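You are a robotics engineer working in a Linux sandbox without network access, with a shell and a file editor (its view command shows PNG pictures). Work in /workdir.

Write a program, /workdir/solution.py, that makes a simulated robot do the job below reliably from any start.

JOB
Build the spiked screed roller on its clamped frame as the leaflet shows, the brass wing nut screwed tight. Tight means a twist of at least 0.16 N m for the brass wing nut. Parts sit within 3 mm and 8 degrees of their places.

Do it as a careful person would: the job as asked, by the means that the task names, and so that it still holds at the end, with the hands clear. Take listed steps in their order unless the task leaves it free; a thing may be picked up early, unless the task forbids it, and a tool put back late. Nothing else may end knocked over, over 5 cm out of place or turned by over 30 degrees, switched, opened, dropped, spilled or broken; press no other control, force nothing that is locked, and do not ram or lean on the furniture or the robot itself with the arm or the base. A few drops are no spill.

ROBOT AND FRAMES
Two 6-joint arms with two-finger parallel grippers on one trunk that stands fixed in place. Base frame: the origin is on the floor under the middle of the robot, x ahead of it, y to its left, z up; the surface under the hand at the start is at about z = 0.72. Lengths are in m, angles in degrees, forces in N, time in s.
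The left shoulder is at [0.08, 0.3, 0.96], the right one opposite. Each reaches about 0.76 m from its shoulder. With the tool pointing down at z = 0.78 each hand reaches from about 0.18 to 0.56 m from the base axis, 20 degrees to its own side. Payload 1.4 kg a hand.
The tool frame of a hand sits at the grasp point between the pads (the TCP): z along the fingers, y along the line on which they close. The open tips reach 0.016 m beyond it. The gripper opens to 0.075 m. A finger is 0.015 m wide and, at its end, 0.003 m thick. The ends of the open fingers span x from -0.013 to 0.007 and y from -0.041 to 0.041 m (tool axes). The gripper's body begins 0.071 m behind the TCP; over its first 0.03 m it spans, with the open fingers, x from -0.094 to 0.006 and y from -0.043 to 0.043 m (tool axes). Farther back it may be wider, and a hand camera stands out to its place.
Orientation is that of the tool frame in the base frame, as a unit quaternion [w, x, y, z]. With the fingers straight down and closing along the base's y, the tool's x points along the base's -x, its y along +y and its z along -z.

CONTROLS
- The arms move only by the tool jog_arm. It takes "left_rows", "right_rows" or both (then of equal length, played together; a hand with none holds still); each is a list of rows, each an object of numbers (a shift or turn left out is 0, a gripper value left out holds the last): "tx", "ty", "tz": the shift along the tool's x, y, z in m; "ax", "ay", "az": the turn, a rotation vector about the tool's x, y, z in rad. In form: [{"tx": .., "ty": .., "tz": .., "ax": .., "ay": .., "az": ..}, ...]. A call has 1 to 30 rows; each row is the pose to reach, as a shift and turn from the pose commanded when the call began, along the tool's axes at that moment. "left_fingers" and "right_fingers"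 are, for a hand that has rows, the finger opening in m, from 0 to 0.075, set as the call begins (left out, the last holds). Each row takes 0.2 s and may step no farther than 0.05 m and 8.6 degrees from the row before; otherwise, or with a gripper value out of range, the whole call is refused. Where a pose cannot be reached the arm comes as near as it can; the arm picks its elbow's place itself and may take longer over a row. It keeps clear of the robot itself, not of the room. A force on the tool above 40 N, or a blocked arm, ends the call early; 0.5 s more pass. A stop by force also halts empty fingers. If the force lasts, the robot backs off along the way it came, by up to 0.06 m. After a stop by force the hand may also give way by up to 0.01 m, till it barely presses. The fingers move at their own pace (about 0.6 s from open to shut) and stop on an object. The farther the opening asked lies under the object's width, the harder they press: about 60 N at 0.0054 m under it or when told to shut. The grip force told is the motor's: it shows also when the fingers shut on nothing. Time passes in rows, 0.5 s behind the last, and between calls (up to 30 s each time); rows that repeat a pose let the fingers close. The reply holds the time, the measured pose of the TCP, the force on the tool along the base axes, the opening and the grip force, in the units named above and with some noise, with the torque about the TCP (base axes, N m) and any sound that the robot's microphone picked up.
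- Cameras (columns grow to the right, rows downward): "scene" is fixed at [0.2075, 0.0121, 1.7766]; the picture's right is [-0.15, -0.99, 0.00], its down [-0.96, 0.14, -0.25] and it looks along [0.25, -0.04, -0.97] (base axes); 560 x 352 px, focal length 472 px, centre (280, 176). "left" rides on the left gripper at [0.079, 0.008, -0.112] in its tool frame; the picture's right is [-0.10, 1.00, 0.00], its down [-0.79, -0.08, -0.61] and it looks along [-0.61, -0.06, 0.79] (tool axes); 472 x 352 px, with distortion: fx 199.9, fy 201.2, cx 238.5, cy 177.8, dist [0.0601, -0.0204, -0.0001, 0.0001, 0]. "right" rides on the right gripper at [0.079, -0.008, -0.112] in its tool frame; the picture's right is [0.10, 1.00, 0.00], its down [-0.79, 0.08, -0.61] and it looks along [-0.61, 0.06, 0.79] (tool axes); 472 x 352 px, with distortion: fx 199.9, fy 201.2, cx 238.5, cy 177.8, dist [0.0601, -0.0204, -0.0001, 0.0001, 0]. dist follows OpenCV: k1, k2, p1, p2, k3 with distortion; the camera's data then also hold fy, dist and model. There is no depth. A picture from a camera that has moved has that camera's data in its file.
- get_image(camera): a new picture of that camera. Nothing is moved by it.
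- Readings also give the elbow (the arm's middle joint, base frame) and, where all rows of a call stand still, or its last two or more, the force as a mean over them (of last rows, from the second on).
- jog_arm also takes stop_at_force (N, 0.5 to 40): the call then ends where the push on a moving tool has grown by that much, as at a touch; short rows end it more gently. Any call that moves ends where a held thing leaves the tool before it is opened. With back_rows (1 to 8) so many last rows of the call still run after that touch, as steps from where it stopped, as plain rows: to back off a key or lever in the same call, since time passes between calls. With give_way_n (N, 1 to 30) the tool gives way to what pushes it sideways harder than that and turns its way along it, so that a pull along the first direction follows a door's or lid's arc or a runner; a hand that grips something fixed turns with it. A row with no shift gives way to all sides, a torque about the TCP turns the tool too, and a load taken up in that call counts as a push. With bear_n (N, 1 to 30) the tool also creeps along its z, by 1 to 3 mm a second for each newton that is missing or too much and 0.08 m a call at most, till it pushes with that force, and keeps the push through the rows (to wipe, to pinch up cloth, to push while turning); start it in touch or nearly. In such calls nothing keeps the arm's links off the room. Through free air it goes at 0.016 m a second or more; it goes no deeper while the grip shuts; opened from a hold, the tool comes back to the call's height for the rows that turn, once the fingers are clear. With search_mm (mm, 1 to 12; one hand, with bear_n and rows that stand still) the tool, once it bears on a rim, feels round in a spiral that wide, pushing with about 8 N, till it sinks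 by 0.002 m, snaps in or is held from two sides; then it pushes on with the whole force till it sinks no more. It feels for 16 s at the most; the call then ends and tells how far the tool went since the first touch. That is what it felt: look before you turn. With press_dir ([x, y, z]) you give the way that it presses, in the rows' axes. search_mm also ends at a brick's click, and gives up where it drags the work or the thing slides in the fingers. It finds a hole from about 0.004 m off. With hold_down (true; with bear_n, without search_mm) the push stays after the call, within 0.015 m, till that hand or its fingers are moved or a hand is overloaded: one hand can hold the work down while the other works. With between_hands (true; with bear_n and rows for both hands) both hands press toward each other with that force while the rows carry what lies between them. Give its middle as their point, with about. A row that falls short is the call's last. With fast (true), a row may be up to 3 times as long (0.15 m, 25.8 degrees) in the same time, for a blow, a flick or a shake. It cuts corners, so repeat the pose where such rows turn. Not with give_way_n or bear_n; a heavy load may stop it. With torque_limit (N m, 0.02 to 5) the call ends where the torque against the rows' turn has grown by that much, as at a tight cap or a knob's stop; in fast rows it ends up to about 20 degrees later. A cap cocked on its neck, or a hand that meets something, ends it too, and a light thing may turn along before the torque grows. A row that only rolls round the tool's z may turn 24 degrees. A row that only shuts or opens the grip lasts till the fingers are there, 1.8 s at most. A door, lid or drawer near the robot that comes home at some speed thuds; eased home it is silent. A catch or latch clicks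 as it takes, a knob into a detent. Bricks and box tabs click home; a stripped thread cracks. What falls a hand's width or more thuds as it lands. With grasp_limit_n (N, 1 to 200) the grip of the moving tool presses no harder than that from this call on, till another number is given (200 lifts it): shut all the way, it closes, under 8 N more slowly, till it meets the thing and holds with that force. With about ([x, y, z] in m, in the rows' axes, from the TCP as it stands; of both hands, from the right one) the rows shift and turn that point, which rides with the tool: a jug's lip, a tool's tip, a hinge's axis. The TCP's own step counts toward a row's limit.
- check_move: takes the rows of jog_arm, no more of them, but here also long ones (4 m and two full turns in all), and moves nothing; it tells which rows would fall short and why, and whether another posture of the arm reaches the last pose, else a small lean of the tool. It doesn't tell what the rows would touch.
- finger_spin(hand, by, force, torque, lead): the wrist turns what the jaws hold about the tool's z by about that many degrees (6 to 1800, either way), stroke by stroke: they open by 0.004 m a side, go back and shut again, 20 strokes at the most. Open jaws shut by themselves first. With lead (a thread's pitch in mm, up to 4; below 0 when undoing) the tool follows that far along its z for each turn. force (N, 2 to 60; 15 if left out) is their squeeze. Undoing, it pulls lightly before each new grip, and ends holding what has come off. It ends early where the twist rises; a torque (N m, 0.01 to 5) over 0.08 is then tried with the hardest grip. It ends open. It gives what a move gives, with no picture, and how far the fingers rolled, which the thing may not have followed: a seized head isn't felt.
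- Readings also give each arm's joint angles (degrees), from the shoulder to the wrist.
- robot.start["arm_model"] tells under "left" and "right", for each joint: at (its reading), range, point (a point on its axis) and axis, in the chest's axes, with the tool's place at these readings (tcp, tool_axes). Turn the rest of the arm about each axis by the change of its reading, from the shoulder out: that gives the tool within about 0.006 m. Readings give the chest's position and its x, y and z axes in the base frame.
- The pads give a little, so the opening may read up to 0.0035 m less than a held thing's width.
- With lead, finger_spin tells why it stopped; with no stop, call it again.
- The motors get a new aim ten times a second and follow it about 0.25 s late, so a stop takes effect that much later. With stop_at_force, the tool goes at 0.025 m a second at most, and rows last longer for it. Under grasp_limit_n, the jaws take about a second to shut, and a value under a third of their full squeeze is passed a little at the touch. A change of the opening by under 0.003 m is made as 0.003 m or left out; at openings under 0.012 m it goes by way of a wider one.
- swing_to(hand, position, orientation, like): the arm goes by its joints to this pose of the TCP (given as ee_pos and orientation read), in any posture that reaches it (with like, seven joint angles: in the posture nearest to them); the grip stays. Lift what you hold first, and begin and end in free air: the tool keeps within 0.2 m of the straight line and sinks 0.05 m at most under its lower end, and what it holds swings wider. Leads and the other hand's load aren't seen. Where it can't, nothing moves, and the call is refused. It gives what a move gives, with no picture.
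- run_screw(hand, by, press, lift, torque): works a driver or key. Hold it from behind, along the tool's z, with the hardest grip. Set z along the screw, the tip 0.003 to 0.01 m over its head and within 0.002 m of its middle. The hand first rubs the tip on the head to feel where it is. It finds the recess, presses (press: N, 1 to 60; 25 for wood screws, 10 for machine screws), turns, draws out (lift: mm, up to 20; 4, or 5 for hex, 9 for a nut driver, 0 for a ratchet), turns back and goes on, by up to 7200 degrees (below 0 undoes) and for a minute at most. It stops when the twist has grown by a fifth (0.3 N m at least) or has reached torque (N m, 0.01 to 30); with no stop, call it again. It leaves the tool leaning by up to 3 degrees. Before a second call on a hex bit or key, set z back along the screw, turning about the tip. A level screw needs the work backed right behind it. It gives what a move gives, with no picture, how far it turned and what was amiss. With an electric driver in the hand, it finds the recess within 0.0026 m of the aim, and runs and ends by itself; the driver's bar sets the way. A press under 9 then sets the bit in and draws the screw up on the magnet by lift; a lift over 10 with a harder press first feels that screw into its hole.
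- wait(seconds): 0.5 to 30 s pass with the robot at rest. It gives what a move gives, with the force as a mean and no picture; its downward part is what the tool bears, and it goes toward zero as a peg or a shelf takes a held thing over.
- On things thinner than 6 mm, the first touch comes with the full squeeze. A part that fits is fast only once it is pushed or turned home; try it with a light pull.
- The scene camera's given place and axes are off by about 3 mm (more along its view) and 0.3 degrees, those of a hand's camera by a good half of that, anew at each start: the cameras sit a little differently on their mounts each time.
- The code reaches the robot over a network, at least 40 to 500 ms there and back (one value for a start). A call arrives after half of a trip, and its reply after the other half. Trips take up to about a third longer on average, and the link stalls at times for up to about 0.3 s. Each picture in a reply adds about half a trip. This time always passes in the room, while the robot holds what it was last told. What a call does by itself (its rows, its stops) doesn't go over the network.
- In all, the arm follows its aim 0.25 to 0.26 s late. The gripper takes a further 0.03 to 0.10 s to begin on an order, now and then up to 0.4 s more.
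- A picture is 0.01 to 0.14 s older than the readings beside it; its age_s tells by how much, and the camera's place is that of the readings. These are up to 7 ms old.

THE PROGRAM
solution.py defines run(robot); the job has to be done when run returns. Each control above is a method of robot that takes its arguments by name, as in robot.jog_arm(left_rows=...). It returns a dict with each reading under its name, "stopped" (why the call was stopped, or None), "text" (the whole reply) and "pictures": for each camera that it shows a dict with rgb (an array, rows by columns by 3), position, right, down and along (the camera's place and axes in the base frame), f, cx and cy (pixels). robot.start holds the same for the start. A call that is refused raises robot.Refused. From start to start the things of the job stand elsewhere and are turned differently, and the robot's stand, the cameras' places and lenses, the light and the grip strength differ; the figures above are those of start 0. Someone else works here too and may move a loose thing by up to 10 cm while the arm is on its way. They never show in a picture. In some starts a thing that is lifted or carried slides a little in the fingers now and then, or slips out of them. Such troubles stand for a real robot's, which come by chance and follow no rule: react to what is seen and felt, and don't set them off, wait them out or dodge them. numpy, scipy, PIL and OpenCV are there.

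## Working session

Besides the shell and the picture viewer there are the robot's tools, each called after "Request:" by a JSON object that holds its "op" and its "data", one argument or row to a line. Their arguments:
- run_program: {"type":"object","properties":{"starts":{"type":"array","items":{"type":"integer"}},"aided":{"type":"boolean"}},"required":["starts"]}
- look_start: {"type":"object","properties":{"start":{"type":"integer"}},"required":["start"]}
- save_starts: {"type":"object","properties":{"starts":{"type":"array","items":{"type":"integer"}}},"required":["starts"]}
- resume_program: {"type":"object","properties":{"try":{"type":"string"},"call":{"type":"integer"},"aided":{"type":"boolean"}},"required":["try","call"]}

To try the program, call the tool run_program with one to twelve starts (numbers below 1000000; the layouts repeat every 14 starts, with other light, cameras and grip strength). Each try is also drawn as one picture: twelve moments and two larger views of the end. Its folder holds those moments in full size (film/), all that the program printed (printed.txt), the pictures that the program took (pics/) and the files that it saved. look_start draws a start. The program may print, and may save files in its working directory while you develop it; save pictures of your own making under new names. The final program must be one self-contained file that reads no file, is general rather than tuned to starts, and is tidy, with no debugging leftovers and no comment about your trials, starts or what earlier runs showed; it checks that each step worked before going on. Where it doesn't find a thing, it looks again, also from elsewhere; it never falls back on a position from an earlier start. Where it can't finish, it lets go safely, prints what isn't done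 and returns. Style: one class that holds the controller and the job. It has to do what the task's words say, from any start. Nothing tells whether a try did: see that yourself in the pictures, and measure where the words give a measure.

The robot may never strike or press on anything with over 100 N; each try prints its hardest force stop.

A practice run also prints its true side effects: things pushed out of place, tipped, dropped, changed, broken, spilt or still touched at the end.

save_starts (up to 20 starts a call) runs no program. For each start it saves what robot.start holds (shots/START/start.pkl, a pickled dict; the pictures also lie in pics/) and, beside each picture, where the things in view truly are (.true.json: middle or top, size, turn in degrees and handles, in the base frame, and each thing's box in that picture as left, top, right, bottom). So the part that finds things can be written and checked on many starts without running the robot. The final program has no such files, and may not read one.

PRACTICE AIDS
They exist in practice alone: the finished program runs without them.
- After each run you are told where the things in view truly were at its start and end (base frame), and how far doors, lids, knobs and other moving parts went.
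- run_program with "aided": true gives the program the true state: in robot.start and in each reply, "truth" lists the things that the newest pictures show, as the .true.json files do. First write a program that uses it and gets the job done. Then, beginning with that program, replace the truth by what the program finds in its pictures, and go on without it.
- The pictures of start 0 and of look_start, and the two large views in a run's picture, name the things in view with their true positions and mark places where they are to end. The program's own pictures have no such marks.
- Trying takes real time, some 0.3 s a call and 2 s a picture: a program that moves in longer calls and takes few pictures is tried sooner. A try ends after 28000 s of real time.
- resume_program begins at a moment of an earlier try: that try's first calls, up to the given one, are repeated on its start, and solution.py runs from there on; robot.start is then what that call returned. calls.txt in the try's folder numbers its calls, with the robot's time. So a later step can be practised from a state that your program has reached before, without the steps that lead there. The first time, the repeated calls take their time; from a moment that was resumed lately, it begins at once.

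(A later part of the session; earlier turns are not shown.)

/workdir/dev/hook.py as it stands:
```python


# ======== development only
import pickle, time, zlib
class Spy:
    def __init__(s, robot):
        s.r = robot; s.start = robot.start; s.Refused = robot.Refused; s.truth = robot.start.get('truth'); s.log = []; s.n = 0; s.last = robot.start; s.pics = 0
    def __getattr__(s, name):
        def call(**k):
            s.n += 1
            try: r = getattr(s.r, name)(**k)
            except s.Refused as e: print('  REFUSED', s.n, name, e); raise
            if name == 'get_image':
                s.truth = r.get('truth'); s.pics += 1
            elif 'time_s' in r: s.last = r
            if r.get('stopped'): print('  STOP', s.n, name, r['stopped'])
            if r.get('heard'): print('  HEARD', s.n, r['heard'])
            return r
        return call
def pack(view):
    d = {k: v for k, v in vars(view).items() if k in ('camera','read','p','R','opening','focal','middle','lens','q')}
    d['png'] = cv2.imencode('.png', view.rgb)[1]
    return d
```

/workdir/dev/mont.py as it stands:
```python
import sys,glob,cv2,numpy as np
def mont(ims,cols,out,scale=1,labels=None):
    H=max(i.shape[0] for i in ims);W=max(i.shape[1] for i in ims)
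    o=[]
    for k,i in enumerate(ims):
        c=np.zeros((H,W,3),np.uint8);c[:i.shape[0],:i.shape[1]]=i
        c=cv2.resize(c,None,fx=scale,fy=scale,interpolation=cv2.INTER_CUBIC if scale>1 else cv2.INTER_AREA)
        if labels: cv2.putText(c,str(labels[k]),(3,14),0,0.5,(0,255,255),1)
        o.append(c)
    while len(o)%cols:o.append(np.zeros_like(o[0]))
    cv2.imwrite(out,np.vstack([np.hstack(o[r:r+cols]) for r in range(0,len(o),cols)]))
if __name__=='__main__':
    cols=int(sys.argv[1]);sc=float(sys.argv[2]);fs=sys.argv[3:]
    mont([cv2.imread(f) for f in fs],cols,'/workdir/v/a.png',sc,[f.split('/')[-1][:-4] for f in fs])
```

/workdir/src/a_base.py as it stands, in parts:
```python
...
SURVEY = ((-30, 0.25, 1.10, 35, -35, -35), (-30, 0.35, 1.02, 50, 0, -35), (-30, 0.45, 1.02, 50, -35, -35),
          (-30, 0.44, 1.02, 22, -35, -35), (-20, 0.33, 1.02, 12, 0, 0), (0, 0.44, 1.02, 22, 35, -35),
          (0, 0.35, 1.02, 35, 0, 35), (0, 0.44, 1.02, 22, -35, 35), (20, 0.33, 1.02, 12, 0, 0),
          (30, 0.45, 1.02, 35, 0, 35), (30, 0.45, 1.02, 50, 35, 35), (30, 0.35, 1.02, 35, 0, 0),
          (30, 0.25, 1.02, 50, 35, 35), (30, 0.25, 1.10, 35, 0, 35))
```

Request:
{"op": "run_program", "data": {
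  "starts": [0,1,2,3,4,5,6],
  "aided": true
}}

```text
start 0: the program ran to its end; ended at 85 s after 93 calls; force stops 0; side effects: none; picture: runs/018_start0/film.png
truly, at the start (base frame, m): six-sided core middle [0.508, -0.156, 0.798], turned -96.0 degrees; spike ring middle [0.308, -0.086, 0.728], turned 174.0 degrees; spike ring middle [0.394, -0.1, 0.728], turned -7.0 degrees; spike ring middle [0.439, 0.061, 0.728], turned -27.0 degrees; spike ring middle [0.443, 0.186, 0.728], turned -119.0 degrees; spike ring middle [0.33, 0.232, 0.728], turned 45.0 degrees; spike ring middle [0.539, 0.131, 0.728], turned -2.0 degrees; spike ring middle [0.633, 0.009, 0.728], turned 121.0 degrees; spike ring middle [0.645, 0.155, 0.728], turned -83.0 degrees; end disc middle [0.574, -0.259, 0.726], turned 6.0 degrees; end disc middle [0.433, -0.184, 0.726], turned 179.0 degrees; steel collar middle [0.424, -0.308, 0.725], turned -45.0 degrees; brass wing nut middle [0.434, -0.378, 0.728], turned 26.0 degrees; square walnut block middle [0.413, 0.342, 0.73], turned -91.0 degrees; short walnut block middle [0.343, 0.325, 0.73], turned -91.0 degrees; short walnut block middle [0.483, 0.325, 0.73], turned -89.0 degrees
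truly, at the end (base frame, m): six-sided core middle [0.508, -0.156, 0.798], turned -96.0 degrees; spike ring middle [0.308, -0.086, 0.728], turned 174.0 degrees; spike ring middle [0.394, -0.1, 0.728], turned -7.0 degrees; spike ring middle [0.439, 0.061, 0.728], turned -27.0 degrees; spike ring middle [0.443, 0.186, 0.728], turned -119.0 degrees; spike ring middle [0.33, 0.232, 0.728], turned 45.0 degrees; spike ring middle [0.539, 0.131, 0.728], turned -2.0 degrees; spike ring middle [0.633, 0.009, 0.728], turned 121.0 degrees; spike ring middle [0.645, 0.155, 0.728], turned -83.0 degrees; end disc middle [0.574, -0.259, 0.726], turned 6.0 degrees; end disc middle [0.433, -0.184, 0.726], turned 179.0 degrees; steel collar middle [0.424, -0.308, 0.725], turned -45.0 degrees; brass wing nut middle [0.434, -0.378, 0.728], turned 26.0 degrees; long walnut block middle [0.343, 0.445, 0.73], turned -90.0 degrees; blue mailer left front ear middle [0.315, -0.593, 0.721], turned to -0.0 degrees (shut 90.0, open 0.0); long walnut block middle [0.413, 0.445, 0.73], turned -89.0 degrees
truly, parts that move: blue mailer left inner wall turns from 90 (shut) to 0 (open) degrees: -0 at the start, -0 to -0 on the way, -0 at the end; blue mailer left wall top turns from 90 (shut) to 0 (open) degrees: -0 at the start, -0 to -0 on the way, -0 at the end; blue mailer left front ear turns from 90 (shut) to 0 (open) degrees: -0 at the start, -0 to -0 on the way, -0 at the end
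start [array([0.3999, 0.3011, 0.8833]), array([ 0.3984, -0.3007,  0.883 ])]
left 14
right 14

start 1: the program ran to its end; ended at 109 s after 93 calls; force stops 0; side effects: none; picture: runs/018_start1/film.png
truly, at the start (base frame, m): six-sided core middle [0.526, -0.189, 0.798], turned -88.0 degrees; spike ring middle [0.405, 0.155, 0.728], turned -117.0 degrees; spike ring middle [0.293, 0.177, 0.728], turned 63.0 degrees; spike ring middle [0.56, -0.032, 0.728], turned -152.0 degrees; spike ring middle [0.368, -0.032, 0.728], turned 18.0 degrees; spike ring middle [0.478, 0.058, 0.728], turned -106.0 degrees; spike ring middle [0.286, 0.062, 0.728], turned 154.0 degrees; spike ring middle [0.498, -0.273, 0.728], turned 73.0 degrees; spike ring middle [0.542, 0.157, 0.728], turned -94.0 degrees; end disc middle [0.338, -0.38, 0.726], turned 70.0 degrees; end disc middle [0.42, -0.287, 0.726], turned -127.0 degrees; steel collar middle [0.318, -0.147, 0.725], turned 157.0 degrees; brass wing nut middle [0.261, -0.163, 0.728], turned 22.0 degrees; square walnut block middle [0.363, 0.292, 0.73], turned -91.0 degrees; short walnut block middle [0.433, 0.275, 0.73], turned -89.0 degrees; long walnut block middle [0.363, 0.395, 0.73], turned -89.0 degrees
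truly, at the end (base frame, m): six-sided core middle [0.526, -0.189, 0.798], turned -88.0 degrees; spike ring middle [0.405, 0.155, 0.728], turned -117.0 degrees; spike ring middle [0.293, 0.177, 0.728], turned 63.0 degrees; spike ring middle [0.56, -0.032, 0.728], turned -152.0 degrees; spike ring middle [0.368, -0.032, 0.728], turned 18.0 degrees; spike ring middle [0.478, 0.058, 0.728], turned -106.0 degrees; spike ring middle [0.286, 0.062, 0.728], turned 154.0 degrees; spike ring middle [0.498, -0.273, 0.728], turned 73.0 degrees; spike ring middle [0.542, 0.157, 0.728], turned -94.0 degrees; end disc middle [0.338, -0.38, 0.726], turned 70.0 degrees; end disc middle [0.42, -0.287, 0.726], turned -127.0 degrees; steel collar middle [0.318, -0.147, 0.725], turned 157.0 degrees; brass wing nut middle [0.261, -0.163, 0.728], turned 22.0 degrees; blue mailer left front ear middle [0.265, -0.643, 0.721], turned to -0.0 degrees (shut 90.0, open 0.0); blue mailer left inner wall middle [0.346, -0.564, 0.721], turned to -0.0 degrees (shut 90.0, open 0.0); long walnut block middle [0.293, 0.395, 0.73], turned -90.0 degrees
truly, parts that move: blue mailer left inner wall turns from 90 (shut) to 0 (open) degrees: -0 at the start, -0 to -0 on the way, -0 at the end; blue mailer left wall top turns from 90 (shut) to 0 (open) degrees: -0 at the start, -0 to -0 on the way, -0 at the end; blue mailer left front ear turns from 90 (shut) to 0 (open) degrees: -0 at the start, -0 to -0 on the way, -0 at the end
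start [array([0.3967, 0.3016, 0.8833]), array([ 0.3981, -0.3018,  0.8831])]
left 14
right 14

start 2: the program ran to its end; ended at 93 s after 93 calls; force stops 0; side effects: none; picture: runs/018_start2/film.png
truly, at the start (base frame, m): six-sided core middle [0.591, 0.018, 0.798], turned -83.0 degrees; spike ring middle [0.398, 0.105, 0.728], turned 107.0 degrees; spike ring middle [0.326, 0.29, 0.728], turned -100.0 degrees; spike ring middle [0.442, -0.09, 0.728], turned 170.0 degrees; spike ring middle [0.434, 0.29, 0.728], turned 30.0 degrees; spike ring middle [0.402, -0.006, 0.728], turned -103.0 degrees; spike ring middle [0.573, 0.288, 0.728], turned 105.0 degrees; spike ring middle [0.34, 0.196, 0.728], turned -11.0 degrees; spike ring middle [0.552, 0.172, 0.728], turned -6.0 degrees; end disc middle [0.318, -0.013, 0.726], turned -99.0 degrees; end disc middle [0.53, -0.191, 0.726], turned -137.0 degrees; steel collar middle [0.521, -0.059, 0.725], turned -53.0 degrees; brass wing nut middle [0.356, -0.148, 0.728], turned -90.0 degrees; blue mailer left inner wall middle [0.396, -0.414, 0.721], turned to -0.0 degrees (shut 90.0, open 0.0); short walnut block middle [0.343, 0.425, 0.73], turned -91.0 degrees; square walnut block middle [0.413, 0.442, 0.73], turned -91.0 degrees
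truly, at the end (base frame, m): six-sided core middle [0.591, 0.018, 0.798], turned -83.0 degrees; spike ring middle [0.398, 0.105, 0.728], turned 107.0 degrees; spike ring middle [0.326, 0.29, 0.728], turned -100.0 degrees; spike ring middle [0.442, -0.09, 0.728], turned 170.0 degrees; spike ring middle [0.434, 0.29, 0.728], turned 30.0 degrees; spike ring middle [0.402, -0.006, 0.728], turned -103.0 degrees; spike ring middle [0.573, 0.288, 0.728], turned 105.0 degrees; spike ring middle [0.34, 0.196, 0.728], turned -11.0 degrees; spike ring middle [0.552, 0.172, 0.728], turned -6.0 degrees; end disc middle [0.318, -0.013, 0.726], turned -99.0 degrees; end disc middle [0.53, -0.191, 0.726], turned -137.0 degrees; steel collar middle [0.521, -0.059, 0.725], turned -53.0 degrees; brass wing nut middle [0.356, -0.148, 0.728], turned -90.0 degrees; blue mailer left front ear middle [0.315, -0.493, 0.721], turned to -0.0 degrees (shut 90.0, open 0.0); blue mailer front wall middle [0.314, -0.6, 0.721], turned to 0.0 degrees (shut 90.0, open 0.0); long walnut block middle [0.343, 0.545, 0.73], turned -90.0 degrees
truly, parts that move: blue mailer left inner wall turns from 90 (shut) to 0 (open) degrees: -0 at the start, -0 to -0 on the way, -0 at the end; blue mailer left wall top turns from 90 (shut) to 0 (open) degrees: -0 at the start, -0 to -0 on the way, -0 at the end; blue mailer left front ear turns from 90 (shut) to 0 (open) degrees: -0 at the start, -0 to -0 on the way, -0 at the end; blue mailer front wall turns from 90 (shut) to 0 (open) degrees: 0 at the start, 0 to 0 on the way, 0 at the end; blue mailer left outer wall turns from 90 (shut) to 0 (open) degrees: -0 at the start, -0 to -0 on the way, -0 at the end
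start [array([0.3975, 0.2996, 0.8832]), array([ 0.3984, -0.3018,  0.8832])]
left 14
right 14

start 3: the program ran to its end; ended at 103 s after 93 calls; force stops 0; side effects: none; picture: runs/018_start3/film.png
truly, at the start (base frame, m): six-sided core middle [0.457, -0.191, 0.798], turned -79.0 degrees; spike ring middle [0.353, -0.025, 0.728], turned 80.0 degrees; spike ring middle [0.284, 0.075, 0.728], turned -8.0 degrees; spike ring middle [0.265, -0.279, 0.728], turned -53.0 degrees; spike ring middle [0.284, 0.163, 0.728], turned 71.0 degrees; spike ring middle [0.587, -0.148, 0.728], turned 120.0 degrees; spike ring middle [0.383, 0.116, 0.728], turned -62.0 degrees; spike ring middle [0.46, -0.02, 0.728], turned -45.0 degrees; spike ring middle [0.593, 0.069, 0.728], turned -57.0 degrees; end disc middle [0.25, -0.016, 0.726], turned 174.0 degrees; end disc middle [0.569, -0.236, 0.726], turned 0.0 degrees; brass wing nut middle [0.32, -0.18, 0.728], turned -111.0 degrees; square walnut block middle [0.363, 0.292, 0.73], turned -91.0 degrees; short walnut block middle [0.433, 0.275, 0.73], turned -89.0 degrees; long walnut block middle [0.363, 0.395, 0.73], turned -89.0 degrees; long walnut block middle [0.433, 0.395, 0.73], turned -90.0 degrees
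truly, at the end (base frame, m): six-sided core middle [0.457, -0.191, 0.798], turned -79.0 degrees; spike ring middle [0.353, -0.025, 0.728], turned 80.0 degrees; spike ring middle [0.284, 0.075, 0.728], turned -8.0 degrees; spike ring middle [0.265, -0.279, 0.728], turned -53.0 degrees; spike ring middle [0.284, 0.163, 0.728], turned 71.0 degrees; spike ring middle [0.587, -0.148, 0.728], turned 120.0 degrees; spike ring middle [0.383, 0.116, 0.728], turned -62.0 degrees; spike ring middle [0.46, -0.02, 0.728], turned -45.0 degrees; spike ring middle [0.593, 0.069, 0.728], turned -57.0 degrees; end disc middle [0.25, -0.016, 0.726], turned 174.0 degrees; end disc middle [0.569, -0.236, 0.726], turned 0.0 degrees; steel collar middle [0.26, -0.2, 0.725], turned 140.0 degrees; brass wing nut middle [0.32, -0.18, 0.728], turned -111.0 degrees; blue mailer left front ear middle [0.265, -0.643, 0.721], turned to -0.0 degrees (shut 90.0, open 0.0); long walnut block middle [0.293, 0.395, 0.73], turned -90.0 degrees; blue mailer left inner wall middle [0.346, -0.564, 0.721], turned to -0.0 degrees (shut 90.0, open 0.0)
truly, parts that move: blue mailer left inner wall turns from 90 (shut) to 0 (open) degrees: -0 at the start, -0 to -0 on the way, -0 at the end; blue mailer left front ear turns from 90 (shut) to 0 (open) degrees: -0 at the start, -0 to -0 on the way, -0 at the end; blue mailer left outer wall turns from 90 (shut) to 0 (open) degrees: -0 at the start, -0 to -0 on the way, -0 at the end; blue mailer left wall top turns from 90 (shut) to 0 (open) degrees: -0 at the start, -0 to -0 on the way, -0 at the end
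start [array([0.3979, 0.2996, 0.8839]), array([ 0.3985, -0.296 ,  0.8832])]
left 14
right 14

start 4: the program ran to its end; ended at 117 s after 93 calls; force stops 0; side effects: none; picture: runs/018_start4/film.png
truly, at the start (base frame, m): six-sided core middle [0.585, 0.01, 0.798], turned -70.0 degrees; spike ring middle [0.406, -0.075, 0.728], turned -130.0 degrees; spike ring middle [0.319, 0.319, 0.728], turned 162.0 degrees; spike ring middle [0.412, 0.384, 0.728], turned 77.0 degrees; spike ring middle [0.383, 0.145, 0.728], turned -25.0 degrees; spike ring middle [0.543, 0.266, 0.728], turned -99.0 degrees; spike ring middle [0.662, 0.286, 0.728], turned -123.0 degrees; spike ring middle [0.665, 0.14, 0.728], turned -107.0 degrees; spike ring middle [0.447, 0.264, 0.728], turned -75.0 degrees; end disc middle [0.399, 0.066, 0.726], turned 89.0 degrees; end disc middle [0.329, 0.052, 0.726], turned -108.0 degrees; steel collar middle [0.477, -0.055, 0.725], turned 78.0 degrees; brass wing nut middle [0.298, 0.144, 0.728], turned 163.0 degrees; blue mailer left inner wall middle [0.396, -0.364, 0.721], turned to -0.0 degrees (shut 90.0, open 0.0); blue mailer left wall top middle [0.396, -0.397, 0.721], turned to -0.0 degrees (shut 90.0, open 0.0); blue mailer left outer wall middle [0.396, -0.431, 0.721], turned to -0.0 degrees (shut 90.0, open 0.0)
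truly, at the end (base frame, m): six-sided core middle [0.585, 0.01, 0.798], turned -70.0 degrees; spike ring middle [0.406, -0.075, 0.728], turned -130.0 degrees; spike ring middle [0.319, 0.319, 0.728], turned 162.0 degrees; spike ring middle [0.412, 0.384, 0.728], turned 77.0 degrees; spike ring middle [0.383, 0.145, 0.728], turned -25.0 degrees; spike ring middle [0.543, 0.266, 0.728], turned -99.0 degrees; spike ring middle [0.662, 0.286, 0.728], turned -123.0 degrees; spike ring middle [0.665, 0.14, 0.728], turned -107.0 degrees; spike ring middle [0.447, 0.264, 0.728], turned -75.0 degrees; end disc middle [0.399, 0.066, 0.726], turned 89.0 degrees; end disc middle [0.329, 0.052, 0.726], turned -108.0 degrees; steel collar middle [0.477, -0.055, 0.725], turned 78.0 degrees; brass wing nut middle [0.298, 0.144, 0.728], turned 163.0 degrees; blue mailer front wall middle [0.314, -0.55, 0.721], turned to 0.0 degrees (shut 90.0, open 0.0); short walnut block middle [0.343, 0.475, 0.73], turned -91.0 degrees; long walnut block middle [0.343, 0.595, 0.73], turned -90.0 degrees
truly, parts that move: blue mailer left inner wall turns from 90 (shut) to 0 (open) degrees: -0 at the start, -0 to -0 on the way, -0 at the end; blue mailer left wall top turns from 90 (shut) to 0 (open) degrees: -0 at the start, -0 to -0 on the way, -0 at the end; blue mailer left outer wall turns from 90 (shut) to 0 (open) degrees: -0 at the start, -0 to -0 on the way, -0 at the end; blue mailer front wall turns from 90 (shut) to 0 (open) degrees: 0 at the start, 0 to 0 on the way, 0 at the end; blue mailer left front ear turns from 90 (shut) to 0 (open) degrees: -0 at the start, -0 to -0 on the way, -0 at the end; blue mailer right front ear turns from 90 (shut) to 0 (open) degrees: -0 at the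 start, -0 to -0 on the way, -0 at the end
start [array([0.3973, 0.2981, 0.8836]), array([ 0.3976, -0.3019,  0.8835])]
left 14
right 14

start 5: the program ran to its end; ended at 116 s after 93 calls; force stops 0; side effects: none; picture: runs/018_start5/film.png
truly, at the start (base frame, m): six-sided core middle [0.561, -0.228, 0.798], turned -121.0 degrees; spike ring middle [0.388, 0.024, 0.728], turned 163.0 degrees; spike ring middle [0.314, -0.121, 0.728], turned -75.0 degrees; spike ring middle [0.66, 0.005, 0.728], turned 6.0 degrees; spike ring middle [0.582, 0.185, 0.728], turned -68.0 degrees; spike ring middle [0.625, 0.092, 0.728], turned 178.0 degrees; spike ring middle [0.332, 0.168, 0.728], turned 126.0 degrees; spike ring middle [0.46, -0.196, 0.728], turned 21.0 degrees; spike ring middle [0.421, 0.144, 0.728], turned -8.0 degrees; end disc middle [0.405, -0.054, 0.726], turned -167.0 degrees; end disc middle [0.393, -0.379, 0.726], turned 76.0 degrees; steel collar middle [0.417, -0.319, 0.725], turned 48.0 degrees; brass wing nut middle [0.49, -0.042, 0.728], turned 98.0 degrees; square walnut block middle [0.413, 0.292, 0.73], turned -91.0 degrees; short walnut block middle [0.343, 0.275, 0.73], turned -91.0 degrees; short walnut block middle [0.483, 0.275, 0.73], turned -89.0 degrees
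truly, at the end (base frame, m): six-sided core middle [0.561, -0.228, 0.798], turned -121.0 degrees; spike ring middle [0.388, 0.024, 0.728], turned 163.0 degrees; spike ring middle [0.314, -0.121, 0.728], turned -75.0 degrees; spike ring middle [0.66, 0.005, 0.728], turned 6.0 degrees; spike ring middle [0.582, 0.185, 0.728], turned -68.0 degrees; spike ring middle [0.625, 0.092, 0.728], turned 178.0 degrees; spike ring middle [0.332, 0.168, 0.728], turned 126.0 degrees; spike ring middle [0.46, -0.196, 0.728], turned 21.0 degrees; spike ring middle [0.421, 0.144, 0.728], turned -8.0 degrees; end disc middle [0.405, -0.054, 0.726], turned -167.0 degrees; end disc middle [0.393, -0.379, 0.726], turned 76.0 degrees; steel collar middle [0.417, -0.319, 0.725], turned 48.0 degrees; brass wing nut middle [0.49, -0.042, 0.728], turned 98.0 degrees; blue mailer left front ear middle [0.315, -0.643, 0.721], turned to -0.0 degrees (shut 90.0, open 0.0); long walnut block middle [0.343, 0.395, 0.73], turned -90.0 degrees; blue mailer left inner wall middle [0.396, -0.564, 0.721], turned to -0.0 degrees (shut 90.0, open 0.0)
truly, parts that move: blue mailer left inner wall turns from 90 (shut) to 0 (open) degrees: -0 at the start, -0 to -0 on the way, -0 at the end; blue mailer left wall top turns from 90 (shut) to 0 (open) degrees: -0 at the start, -0 to -0 on the way, -0 at the end; blue mailer left front ear turns from 90 (shut) to 0 (open) degrees: -0 at the start, -0 to -0 on the way, -0 at the end
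start [array([0.396 , 0.2989, 0.8846]), array([ 0.3981, -0.2994,  0.8832])]
left 14
right 14

start 6: the program ran to its end; ended at 105 s after 93 calls; force stops 0; side effects: none; picture: runs/018_start6/film.png
truly, at the start (base frame, m): six-sided core middle [0.624, -0.022, 0.798], turned -72.0 degrees; spike ring middle [0.468, 0.161, 0.728], turned -169.0 degrees; spike ring middle [0.291, 0.292, 0.728], turned -61.0 degrees; spike ring middle [0.557, 0.327, 0.728], turned 98.0 degrees; spike ring middle [0.443, 0.303, 0.728], turned -92.0 degrees; spike ring middle [0.594, 0.104, 0.728], turned -91.0 degrees; spike ring middle [0.367, 0.156, 0.728], turned -42.0 degrees; spike ring middle [0.582, 0.228, 0.728], turned 52.0 degrees; spike ring middle [0.357, 0.044, 0.728], turned 38.0 degrees; end disc middle [0.28, 0.128, 0.726], turned 133.0 degrees; end disc middle [0.484, -0.209, 0.726], turned -149.0 degrees; steel collar middle [0.349, -0.076, 0.725], turned -17.0 degrees; brass wing nut middle [0.332, -0.188, 0.728], turned 176.0 degrees; blue mailer left inner wall middle [0.396, -0.414, 0.721], turned to -0.0 degrees (shut 90.0, open 0.0); short walnut block middle [0.343, 0.425, 0.73], turned -91.0 degrees; square walnut block middle [0.413, 0.442, 0.73], turned -91.0 degrees
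truly, at the end (base frame, m): six-sided core middle [0.624, -0.022, 0.798], turned -72.0 degrees; spike ring middle [0.468, 0.161, 0.728], turned -169.0 degrees; spike ring middle [0.291, 0.292, 0.728], turned -61.0 degrees; spike ring middle [0.557, 0.327, 0.728], turned 98.0 degrees; spike ring middle [0.443, 0.303, 0.728], turned -92.0 degrees; spike ring middle [0.594, 0.104, 0.728], turned -91.0 degrees; spike ring middle [0.367, 0.156, 0.728], turned -42.0 degrees; spike ring middle [0.582, 0.228, 0.728], turned 52.0 degrees; spike ring middle [0.357, 0.044, 0.728], turned 38.0 degrees; end disc middle [0.28, 0.128, 0.726], turned 133.0 degrees; end disc middle [0.484, -0.209, 0.726], turned -149.0 degrees; steel collar middle [0.349, -0.076, 0.725], turned -17.0 degrees; brass wing nut middle [0.332, -0.188, 0.728], turned 176.0 degrees; blue mailer left front ear middle [0.315, -0.493, 0.721], turned to -0.0 degrees (shut 90.0, open 0.0); blue mailer front wall middle [0.314, -0.6, 0.721], turned to 0.0 degrees (shut 90.0, open 0.0); long walnut block middle [0.343, 0.545, 0.73], turned -90.0 degrees
truly, parts that move: blue mailer left inner wall turns from 90 (shut) to 0 (open) degrees: -0 at the start, -0 to -0 on the way, -0 at the end; blue mailer left wall top turns from 90 (shut) to 0 (open) degrees: -0 at the start, -0 to -0 on the way, -0 at the end; blue mailer left outer wall turns from 90 (shut) to 0 (open) degrees: -0 at the start, -0 to -0 on the way, -0 at the end; blue mailer left front ear turns from 90 (shut) to 0 (open) degrees: -0 at the start, -0 to -0 on the way, -0 at the end; blue mailer front wall turns from 90 (shut) to 0 (open) degrees: 0 at the start, 0 to 0 on the way, 0 at the end
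start [array([0.3941, 0.2979, 0.8882]), array([ 0.3979, -0.2998,  0.8831])]
left 14
right 14
```

Request:
{"op": "run_program", "data": {
  "starts": [7,8,9,10,11,12,13],
  "aided": true
}}

```text
start 7: the program ran to its end; ended at 91 s after 93 calls; force stops 0; side effects: none; picture: runs/019_start7/film.png
truly, at the start (base frame, m): six-sided core middle [0.512, -0.16, 0.798], turned -119.0 degrees; spike ring middle [0.388, -0.295, 0.728], turned -140.0 degrees; spike ring middle [0.341, 0.219, 0.728], turned 44.0 degrees; spike ring middle [0.509, 0.056, 0.728], turned -85.0 degrees; spike ring middle [0.337, 0.075, 0.728], turned 55.0 degrees; spike ring middle [0.347, -0.027, 0.728], turned 168.0 degrees; spike ring middle [0.446, 0.169, 0.728], turned 67.0 degrees; spike ring middle [0.63, 0.005, 0.728], turned 56.0 degrees; spike ring middle [0.707, 0.219, 0.728], turned -29.0 degrees; end disc middle [0.391, -0.126, 0.726], turned 90.0 degrees; end disc middle [0.63, -0.082, 0.726], turned -161.0 degrees; steel collar middle [0.597, -0.145, 0.725], turned -80.0 degrees; brass wing nut middle [0.433, -0.204, 0.728], turned 157.0 degrees; square walnut block middle [0.413, 0.342, 0.73], turned -91.0 degrees; short walnut block middle [0.343, 0.325, 0.73], turned -91.0 degrees; short walnut block middle [0.483, 0.325, 0.73], turned -89.0 degrees
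truly, at the end (base frame, m): six-sided core middle [0.512, -0.16, 0.798], turned -119.0 degrees; spike ring middle [0.388, -0.295, 0.728], turned -140.0 degrees; spike ring middle [0.341, 0.219, 0.728], turned 44.0 degrees; spike ring middle [0.509, 0.056, 0.728], turned -85.0 degrees; spike ring middle [0.337, 0.075, 0.728], turned 55.0 degrees; spike ring middle [0.347, -0.027, 0.728], turned 168.0 degrees; spike ring middle [0.446, 0.169, 0.728], turned 67.0 degrees; spike ring middle [0.63, 0.005, 0.728], turned 56.0 degrees; spike ring middle [0.707, 0.219, 0.728], turned -29.0 degrees; end disc middle [0.391, -0.126, 0.726], turned 90.0 degrees; end disc middle [0.63, -0.082, 0.726], turned -161.0 degrees; steel collar middle [0.597, -0.145, 0.725], turned -80.0 degrees; brass wing nut middle [0.433, -0.204, 0.728], turned 157.0 degrees; blue mailer left front ear middle [0.315, -0.593, 0.721], turned to -0.0 degrees (shut 90.0, open 0.0); long walnut block middle [0.343, 0.445, 0.73], turned -90.0 degrees; blue mailer left inner wall middle [0.396, -0.514, 0.721], turned to -0.0 degrees (shut 90.0, open 0.0)
truly, parts that move: blue mailer left inner wall turns from 90 (shut) to 0 (open) degrees: -0 at the start, -0 to -0 on the way, -0 at the end; blue mailer left wall top turns from 90 (shut) to 0 (open) degrees: -0 at the start, -0 to -0 on the way, -0 at the end; blue mailer left outer wall turns from 90 (shut) to 0 (open) degrees: -0 at the start, -0 to -0 on the way, -0 at the end; blue mailer left front ear turns from 90 (shut) to 0 (open) degrees: -0 at the start, -0 to -0 on the way, -0 at the end; blue mailer front wall turns from 90 (shut) to 0 (open) degrees: 0 at the start, 0 to 0 on the way, 0 at the end
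start [array([0.3975, 0.3018, 0.8837]), array([ 0.398 , -0.301 ,  0.8835])]
left 14
right 14

start 8: the program ran to its end; ended at 78 s after 88 calls; force stops 0; side effects: none; picture: runs/019_start8/film.png
truly, at the start (base frame, m): six-sided core middle [0.599, -0.29, 0.798], turned -104.0 degrees; spike ring middle [0.329, -0.244, 0.728], turned 179.0 degrees; spike ring middle [0.251, -0.136, 0.728], turned -66.0 degrees; spike ring middle [0.501, -0.043, 0.728], turned 159.0 degrees; spike ring middle [0.292, -0.049, 0.728], turned 93.0 degrees; spike ring middle [0.445, -0.153, 0.728], turned -72.0 degrees; spike ring middle [0.404, -0.04, 0.728], turned 92.0 degrees; spike ring middle [0.409, -0.4, 0.728], turned 178.0 degrees; spike ring middle [0.58, -0.131, 0.728], turned -78.0 degrees; end disc middle [0.433, -0.522, 0.726], turned 82.0 degrees; end disc middle [0.312, -0.41, 0.726], turned 50.0 degrees; steel collar middle [0.512, -0.373, 0.725], turned -30.0 degrees; brass wing nut middle [0.57, -0.215, 0.728], turned 96.0 degrees; long walnut block middle [0.363, 0.245, 0.73], turned -89.0 degrees; long walnut block middle [0.433, 0.245, 0.73], turned -90.0 degrees; long walnut block middle [0.293, 0.245, 0.73], turned -90.0 degrees
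truly, at the end (base frame, m): six-sided core middle [0.599, -0.29, 0.798], turned -104.0 degrees; spike ring middle [0.329, -0.244, 0.728], turned 179.0 degrees; spike ring middle [0.251, -0.136, 0.728], turned -66.0 degrees; spike ring middle [0.501, -0.043, 0.728], turned 159.0 degrees; spike ring middle [0.292, -0.049, 0.728], turned 93.0 degrees; spike ring middle [0.445, -0.153, 0.728], turned -72.0 degrees; spike ring middle [0.404, -0.04, 0.728], turned 92.0 degrees; spike ring middle [0.409, -0.4, 0.728], turned 178.0 degrees; spike ring middle [0.58, -0.131, 0.728], turned -78.0 degrees; end disc middle [0.433, -0.522, 0.726], turned 82.0 degrees; end disc middle [0.312, -0.41, 0.726], turned 50.0 degrees; steel collar middle [0.512, -0.373, 0.725], turned -30.0 degrees; brass wing nut middle [0.57, -0.215, 0.728], turned 96.0 degrees; parquet frame middle [0.392, 0.45, 0.736], turned -90.0 degrees; long oak block middle [0.363, 0.655, 0.73], turned -89.0 degrees; blue mailer left inner wall middle [0.346, -0.714, 0.721], turned to -0.0 degrees (shut 90.0, open 0.0)
truly, parts that move: blue mailer left inner wall turns from 90 (shut) to 0 (open) degrees: -0 at the start, -0 to -0 on the way, -0 at the end; blue mailer left wall top turns from 90 (shut) to 0 (open) degrees: -0 at the start, -0 to -0 on the way, -0 at the end; blue mailer left front ear turns from 90 (shut) to 0 (open) degrees: -0 at the start, -0 to -0 on the way, -0 at the end
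start [array([0.3978, 0.3017, 0.8844]), array([ 0.3053, -0.2999,  0.8847])]
  REFUSED 11 swing_to it found no way there; nothing moved
left 13
right 13

start 9: the program ran to its end; ended at 93 s after 93 calls; force stops 0; side effects: none; picture: runs/019_start9/film.png
truly, at the start (base frame, m): six-sided core middle [0.546, -0.033, 0.798], turned -83.0 degrees; spike ring middle [0.314, 0.005, 0.728], turned 109.0 degrees; spike ring middle [0.331, 0.289, 0.728], turned -112.0 degrees; spike ring middle [0.392, 0.14, 0.728], turned 88.0 degrees; spike ring middle [0.284, 0.105, 0.728], turned -139.0 degrees; spike ring middle [0.428, 0.012, 0.728], turned 100.0 degrees; spike ring middle [0.532, 0.322, 0.728], turned -94.0 degrees; spike ring middle [0.475, 0.212, 0.728], turned 83.0 degrees; spike ring middle [0.324, 0.372, 0.728], turned -90.0 degrees; end disc middle [0.633, 0.042, 0.726], turned 101.0 degrees; end disc middle [0.425, -0.126, 0.726], turned 113.0 degrees; steel collar middle [0.466, -0.063, 0.725], turned -147.0 degrees; brass wing nut middle [0.308, -0.107, 0.728], turned 99.0 degrees; blue mailer left inner wall middle [0.396, -0.364, 0.721], turned to -0.0 degrees (shut 90.0, open 0.0); blue mailer left wall top middle [0.396, -0.397, 0.721], turned to -0.0 degrees (shut 90.0, open 0.0); blue mailer left outer wall middle [0.396, -0.431, 0.721], turned to -0.0 degrees (shut 90.0, open 0.0)
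truly, at the end (base frame, m): six-sided core middle [0.546, -0.033, 0.798], turned -83.0 degrees; spike ring middle [0.314, 0.005, 0.728], turned 109.0 degrees; spike ring middle [0.331, 0.289, 0.728], turned -112.0 degrees; spike ring middle [0.392, 0.14, 0.728], turned 88.0 degrees; spike ring middle [0.284, 0.105, 0.728], turned -139.0 degrees; spike ring middle [0.428, 0.012, 0.728], turned 100.0 degrees; spike ring middle [0.532, 0.322, 0.728], turned -94.0 degrees; spike ring middle [0.475, 0.212, 0.728], turned 83.0 degrees; spike ring middle [0.324, 0.372, 0.728], turned -90.0 degrees; end disc middle [0.633, 0.042, 0.726], turned 101.0 degrees; end disc middle [0.425, -0.126, 0.726], turned 113.0 degrees; steel collar middle [0.466, -0.063, 0.725], turned -147.0 degrees; brass wing nut middle [0.308, -0.107, 0.728], turned 99.0 degrees; blue mailer front wall middle [0.314, -0.55, 0.721], turned to 0.0 degrees (shut 90.0, open 0.0); short walnut block middle [0.343, 0.475, 0.73], turned -91.0 degrees; long walnut block middle [0.343, 0.595, 0.73], turned -90.0 degrees
truly, parts that move: blue mailer left inner wall turns from 90 (shut) to 0 (open) degrees: -0 at the start, -0 to -0 on the way, -0 at the end; blue mailer left wall top turns from 90 (shut) to 0 (open) degrees: -0 at the start, -0 to -0 on the way, -0 at the end; blue mailer left outer wall turns from 90 (shut) to 0 (open) degrees: -0 at the start, -0 to -0 on the way, -0 at the end; blue mailer front wall turns from 90 (shut) to 0 (open) degrees: 0 at the start, 0 to 0 on the way, 0 at the end; blue mailer left front ear turns from 90 (shut) to 0 (open) degrees: -0 at the start, -0 to -0 on the way, -0 at the end; blue mailer right front ear turns from 90 (shut) to 0 (open) degrees: -0 at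 the start, -0 to -0 on the way, -0 at the end
start [array([0.3971, 0.3   , 0.8834]), array([ 0.3982, -0.3007,  0.8835])]
left 14
right 14

start 10: the program ran to its end; ended at 83 s after 93 calls; force stops 0; side effects: none; picture: runs/019_start10/film.png
truly, at the start (base frame, m): six-sided core middle [0.589, -0.07, 0.798], turned -69.0 degrees; spike ring middle [0.314, 0.047, 0.728], turned -113.0 degrees; spike ring middle [0.471, 0.251, 0.728], turned 134.0 degrees; spike ring middle [0.391, -0.055, 0.728], turned 35.0 degrees; spike ring middle [0.518, 0.117, 0.728], turned 163.0 degrees; spike ring middle [0.346, 0.259, 0.728], turned -97.0 degrees; spike ring middle [0.414, 0.153, 0.728], turned -31.0 degrees; spike ring middle [0.489, -0.128, 0.728], turned -171.0 degrees; spike ring middle [0.594, 0.217, 0.728], turned 157.0 degrees; end disc middle [0.386, -0.257, 0.726], turned -129.0 degrees; end disc middle [0.329, 0.18, 0.726], turned 48.0 degrees; steel collar middle [0.266, 0.132, 0.725], turned 150.0 degrees; brass wing nut middle [0.507, -0.217, 0.728], turned -139.0 degrees; short walnut block middle [0.343, 0.375, 0.73], turned -91.0 degrees; square walnut block middle [0.413, 0.392, 0.73], turned -91.0 degrees; short walnut block middle [0.483, 0.375, 0.73], turned -89.0 degrees
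truly, at the end (base frame, m): six-sided core middle [0.589, -0.07, 0.798], turned -69.0 degrees; spike ring middle [0.314, 0.047, 0.728], turned -113.0 degrees; spike ring middle [0.471, 0.251, 0.728], turned 134.0 degrees; spike ring middle [0.391, -0.055, 0.728], turned 35.0 degrees; spike ring middle [0.518, 0.117, 0.728], turned 163.0 degrees; spike ring middle [0.346, 0.259, 0.728], turned -97.0 degrees; spike ring middle [0.414, 0.153, 0.728], turned -31.0 degrees; spike ring middle [0.489, -0.128, 0.728], turned -171.0 degrees; spike ring middle [0.594, 0.217, 0.728], turned 157.0 degrees; end disc middle [0.386, -0.257, 0.726], turned -129.0 degrees; end disc middle [0.329, 0.18, 0.726], turned 48.0 degrees; steel collar middle [0.266, 0.132, 0.725], turned 150.0 degrees; brass wing nut middle [0.507, -0.217, 0.728], turned -139.0 degrees; blue mailer left front ear middle [0.315, -0.543, 0.721], turned to -0.0 degrees (shut 90.0, open 0.0); long walnut block middle [0.343, 0.495, 0.73], turned -90.0 degrees; blue mailer front wall middle [0.314, -0.65, 0.721], turned to 0.0 degrees (shut 90.0, open 0.0)
truly, parts that move: blue mailer left inner wall turns from 90 (shut) to 0 (open) degrees: -0 at the start, -0 to -0 on the way, -0 at the end; blue mailer left wall top turns from 90 (shut) to 0 (open) degrees: -0 at the start, -0 to -0 on the way, -0 at the end; blue mailer left front ear turns from 90 (shut) to 0 (open) degrees: -0 at the start, -0 to -0 on the way, -0 at the end; blue mailer front wall turns from 90 (shut) to 0 (open) degrees: 0 at the start, 0 to 0 on the way, 0 at the end; blue mailer left outer wall turns from 90 (shut) to 0 (open) degrees: -0 at the start, -0 to -0 on the way, -0 at the end
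start [array([0.396 , 0.2989, 0.8854]), array([ 0.3971, -0.2997,  0.8832])]
left 14
right 14

start 11: the program ran to its end; ended at 88 s after 93 calls; force stops 0; side effects: none; picture: runs/019_start11/film.png
truly, at the start (base frame, m): six-sided core middle [0.548, -0.232, 0.798], turned -91.0 degrees; spike ring middle [0.376, 0.006, 0.728], turned -18.0 degrees; spike ring middle [0.343, 0.177, 0.728], turned 164.0 degrees; spike ring middle [0.287, -0.181, 0.728], turned 72.0 degrees; spike ring middle [0.32, 0.09, 0.728], turned -84.0 degrees; spike ring middle [0.253, 0.174, 0.728], turned -107.0 degrees; spike ring middle [0.462, 0.064, 0.728], turned 174.0 degrees; spike ring middle [0.581, 0.006, 0.728], turned -7.0 degrees; spike ring middle [0.548, 0.148, 0.728], turned 160.0 degrees; end disc middle [0.283, -0.258, 0.726], turned -165.0 degrees; end disc middle [0.415, -0.383, 0.726], turned 33.0 degrees; steel collar middle [0.398, -0.28, 0.725], turned 180.0 degrees; brass wing nut middle [0.478, -0.218, 0.728], turned -35.0 degrees; square walnut block middle [0.363, 0.292, 0.73], turned -91.0 degrees; short walnut block middle [0.433, 0.275, 0.73], turned -89.0 degrees; long walnut block middle [0.433, 0.395, 0.73], turned -90.0 degrees
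truly, at the end (base frame, m): six-sided core middle [0.548, -0.232, 0.798], turned -91.0 degrees; spike ring middle [0.376, 0.006, 0.728], turned -18.0 degrees; spike ring middle [0.343, 0.177, 0.728], turned 164.0 degrees; spike ring middle [0.287, -0.181, 0.728], turned 72.0 degrees; spike ring middle [0.32, 0.09, 0.728], turned -84.0 degrees; spike ring middle [0.253, 0.174, 0.728], turned -107.0 degrees; spike ring middle [0.462, 0.064, 0.728], turned 174.0 degrees; spike ring middle [0.581, 0.006, 0.728], turned -7.0 degrees; spike ring middle [0.548, 0.148, 0.728], turned 160.0 degrees; end disc middle [0.283, -0.258, 0.726], turned -165.0 degrees; end disc middle [0.415, -0.383, 0.726], turned 33.0 degrees; steel collar middle [0.398, -0.28, 0.725], turned 180.0 degrees; brass wing nut middle [0.478, -0.218, 0.728], turned -35.0 degrees; long walnut block middle [0.293, 0.395, 0.73], turned -90.0 degrees; blue mailer left front ear middle [0.265, -0.643, 0.721], turned to -0.0 degrees (shut 90.0, open 0.0); blue mailer left inner wall middle [0.346, -0.564, 0.721], turned to -0.0 degrees (shut 90.0, open 0.0)
truly, parts that move: blue mailer left inner wall turns from 90 (shut) to 0 (open) degrees: -0 at the start, -0 to -0 on the way, -0 at the end; blue mailer left front ear turns from 90 (shut) to 0 (open) degrees: -0 at the start, -0 to -0 on the way, -0 at the end; blue mailer left wall top turns from 90 (shut) to 0 (open) degrees: -0 at the start, -0 to -0 on the way, -0 at the end
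start [array([0.3988, 0.3025, 0.8835]), array([ 0.395, -0.302,  0.883])]
left 14
right 14

start 12: the program ran to its end; ended at 80 s after 93 calls; force stops 0; side effects: none; picture: runs/019_start12/film.png
truly, at the start (base frame, m): six-sided core middle [0.409, -0.333, 0.798], turned -142.0 degrees; spike ring middle [0.276, -0.126, 0.728], turned -67.0 degrees; spike ring middle [0.501, 0.037, 0.728], turned -25.0 degrees; spike ring middle [0.301, 0.01, 0.728], turned 7.0 degrees; spike ring middle [0.532, 0.138, 0.728], turned -85.0 degrees; spike ring middle [0.46, 0.207, 0.728], turned 7.0 degrees; spike ring middle [0.689, -0.011, 0.728], turned 147.0 degrees; spike ring middle [0.626, -0.156, 0.728], turned -40.0 degrees; spike ring middle [0.408, -0.021, 0.728], turned 17.0 degrees; end disc middle [0.356, -0.26, 0.726], turned -155.0 degrees; end disc middle [0.227, -0.209, 0.726], turned 45.0 degrees; steel collar middle [0.172, -0.146, 0.725], turned -42.0 degrees; brass wing nut middle [0.522, -0.294, 0.728], turned -92.0 degrees; peg block middle [0.409, -0.333, 0.74], turned -142.0 degrees; short walnut block middle [0.578, 0.235, 0.73], turned -136.0 degrees; roller leaflet middle [0.62, -0.393, 0.853], turned -135.0 degrees
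truly, at the end (base frame, m): six-sided core middle [0.409, -0.333, 0.798], turned -142.0 degrees; spike ring middle [0.276, -0.126, 0.728], turned -67.0 degrees; spike ring middle [0.501, 0.037, 0.728], turned -25.0 degrees; spike ring middle [0.301, 0.01, 0.728], turned 7.0 degrees; spike ring middle [0.532, 0.138, 0.728], turned -85.0 degrees; spike ring middle [0.46, 0.207, 0.728], turned 7.0 degrees; spike ring middle [0.689, -0.011, 0.728], turned 147.0 degrees; spike ring middle [0.626, -0.156, 0.728], turned -40.0 degrees; spike ring middle [0.408, -0.021, 0.728], turned 17.0 degrees; end disc middle [0.356, -0.26, 0.726], turned -155.0 degrees; end disc middle [0.227, -0.209, 0.726], turned 45.0 degrees; steel collar middle [0.172, -0.146, 0.725], turned -42.0 degrees; brass wing nut middle [0.522, -0.294, 0.728], turned -92.0 degrees; walnut sample middle [0.161, -0.515, 0.728], turned -47.0 degrees; oak sample middle [0.207, -0.455, 0.728], turned -48.0 degrees; blue mailer left lid wing middle [0.076, -0.572, 0.721], turned to 0.0 degrees (shut 90.0, open 0.0)
truly, parts that move: blue mailer left lid wing turns from 90 (shut) to 0 (open) degrees: 0 at the start, 0 to 0 on the way, 0 at the end
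start [array([0.3977, 0.2994, 0.8849]), array([ 0.3985, -0.3002,  0.8848])]
left 14
right 14

start 13: the program ran to its end; ended at 81 s after 93 calls; force stops 0; side effects: none; picture: runs/019_start13/film.png
truly, at the start (base frame, m): six-sided core middle [0.619, -0.147, 0.798], turned -76.0 degrees; spike ring middle [0.449, 0.093, 0.728], turned -41.0 degrees; spike ring middle [0.359, 0.23, 0.728], turned 119.0 degrees; spike ring middle [0.394, -0.047, 0.728], turned 1.0 degrees; spike ring middle [0.675, 0.269, 0.728], turned 160.0 degrees; spike ring middle [0.54, 0.15, 0.728], turned -85.0 degrees; spike ring middle [0.55, 0.247, 0.728], turned 74.0 degrees; spike ring middle [0.641, 0.098, 0.728], turned -93.0 degrees; spike ring middle [0.458, 0.253, 0.728], turned 38.0 degrees; end disc middle [0.456, -0.233, 0.726], turned -127.0 degrees; end disc middle [0.481, -0.142, 0.726], turned -176.0 degrees; steel collar middle [0.494, -0.085, 0.725], turned -24.0 degrees; brass wing nut middle [0.383, -0.153, 0.728], turned -30.0 degrees; short walnut block middle [0.393, 0.375, 0.73], turned -91.0 degrees; square walnut block middle [0.463, 0.392, 0.73], turned -91.0 degrees; short walnut block middle [0.533, 0.375, 0.73], turned -89.0 degrees
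truly, at the end (base frame, m): six-sided core middle [0.619, -0.147, 0.798], turned -76.0 degrees; spike ring middle [0.449, 0.093, 0.728], turned -41.0 degrees; spike ring middle [0.359, 0.23, 0.728], turned 119.0 degrees; spike ring middle [0.394, -0.047, 0.728], turned 1.0 degrees; spike ring middle [0.675, 0.269, 0.728], turned 160.0 degrees; spike ring middle [0.54, 0.15, 0.728], turned -85.0 degrees; spike ring middle [0.55, 0.247, 0.728], turned 74.0 degrees; spike ring middle [0.641, 0.098, 0.728], turned -93.0 degrees; spike ring middle [0.458, 0.253, 0.728], turned 38.0 degrees; end disc middle [0.456, -0.233, 0.726], turned -127.0 degrees; end disc middle [0.481, -0.142, 0.726], turned -176.0 degrees; steel collar middle [0.494, -0.085, 0.725], turned -24.0 degrees; brass wing nut middle [0.383, -0.153, 0.728], turned -30.0 degrees; long walnut block middle [0.393, 0.495, 0.73], turned -90.0 degrees; blue mailer left front ear middle [0.365, -0.543, 0.721], turned to -0.0 degrees (shut 90.0, open 0.0); short walnut block middle [0.393, 0.375, 0.73], turned -91.0 degrees
truly, parts that move: blue mailer left inner wall turns from 90 (shut) to 0 (open) degrees: -0 at the start, -0 to -0 on the way, -0 at the end; blue mailer left wall top turns from 90 (shut) to 0 (open) degrees: -0 at the start, -0 to -0 on the way, -0 at the end; blue mailer left front ear turns from 90 (shut) to 0 (open) degrees: -0 at the start, -0 to -0 on the way, -0 at the end; blue mailer front wall turns from 90 (shut) to 0 (open) degrees: 0 at the start, 0 to 0 on the way, 0 at the end; blue mailer left outer wall turns from 90 (shut) to 0 (open) degrees: -0 at the start, -0 to -0 on the way, -0 at the end
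start [array([0.3974, 0.3023, 0.8824]), array([ 0.397 , -0.3016,  0.8835])]
left 14
right 14
```

```bash
cd /workdir; cat > dev/data.py <<'EOF'
import sys,glob,pickle,os;sys.path[:0]=['/workdir/dev']
os.environ.setdefault('OMP_NUM_THREADS','1')
exec(''.join(open(f).read() for f in sorted(glob.glob('/workdir/src/*.py'))))
from mont import mont
np.set_printoptions(precision=2,suppress=True,linewidth=170)
def load(run):
    if isinstance(run,int): run=f'{18 if run<7 else 19:03d}_start{run}'
    L=pickle.load(open(f'/workdir/runs/{run}/log.pkl','rb'));V=[]
    for l in L:
        v=Record(**l);v.rgb=cv2.imdecode(l['png'],1);V.append(v)
    return V
def things(V,name):
    return sorted({(tuple(t['centre']),t.get('yaw',0)) for v in V for t in v.truth or [] if t['name'].endswith(name)})
def bgr(v): return np.ascontiguousarray(v.rgb[...,::-1])
EOF
python - <<'EOF'
exec(open('/workdir/dev/data.py').read())
V=load(12);W=load(8)
mont([bgr(v) for v in [V[0],W[0],load(1)[0],load(9)[0]]]+[bgr(v)[::-1,::-1] for v in V[15:27]],4,'v/a.png',0.72)
EOF
```

```text
(no output)
```

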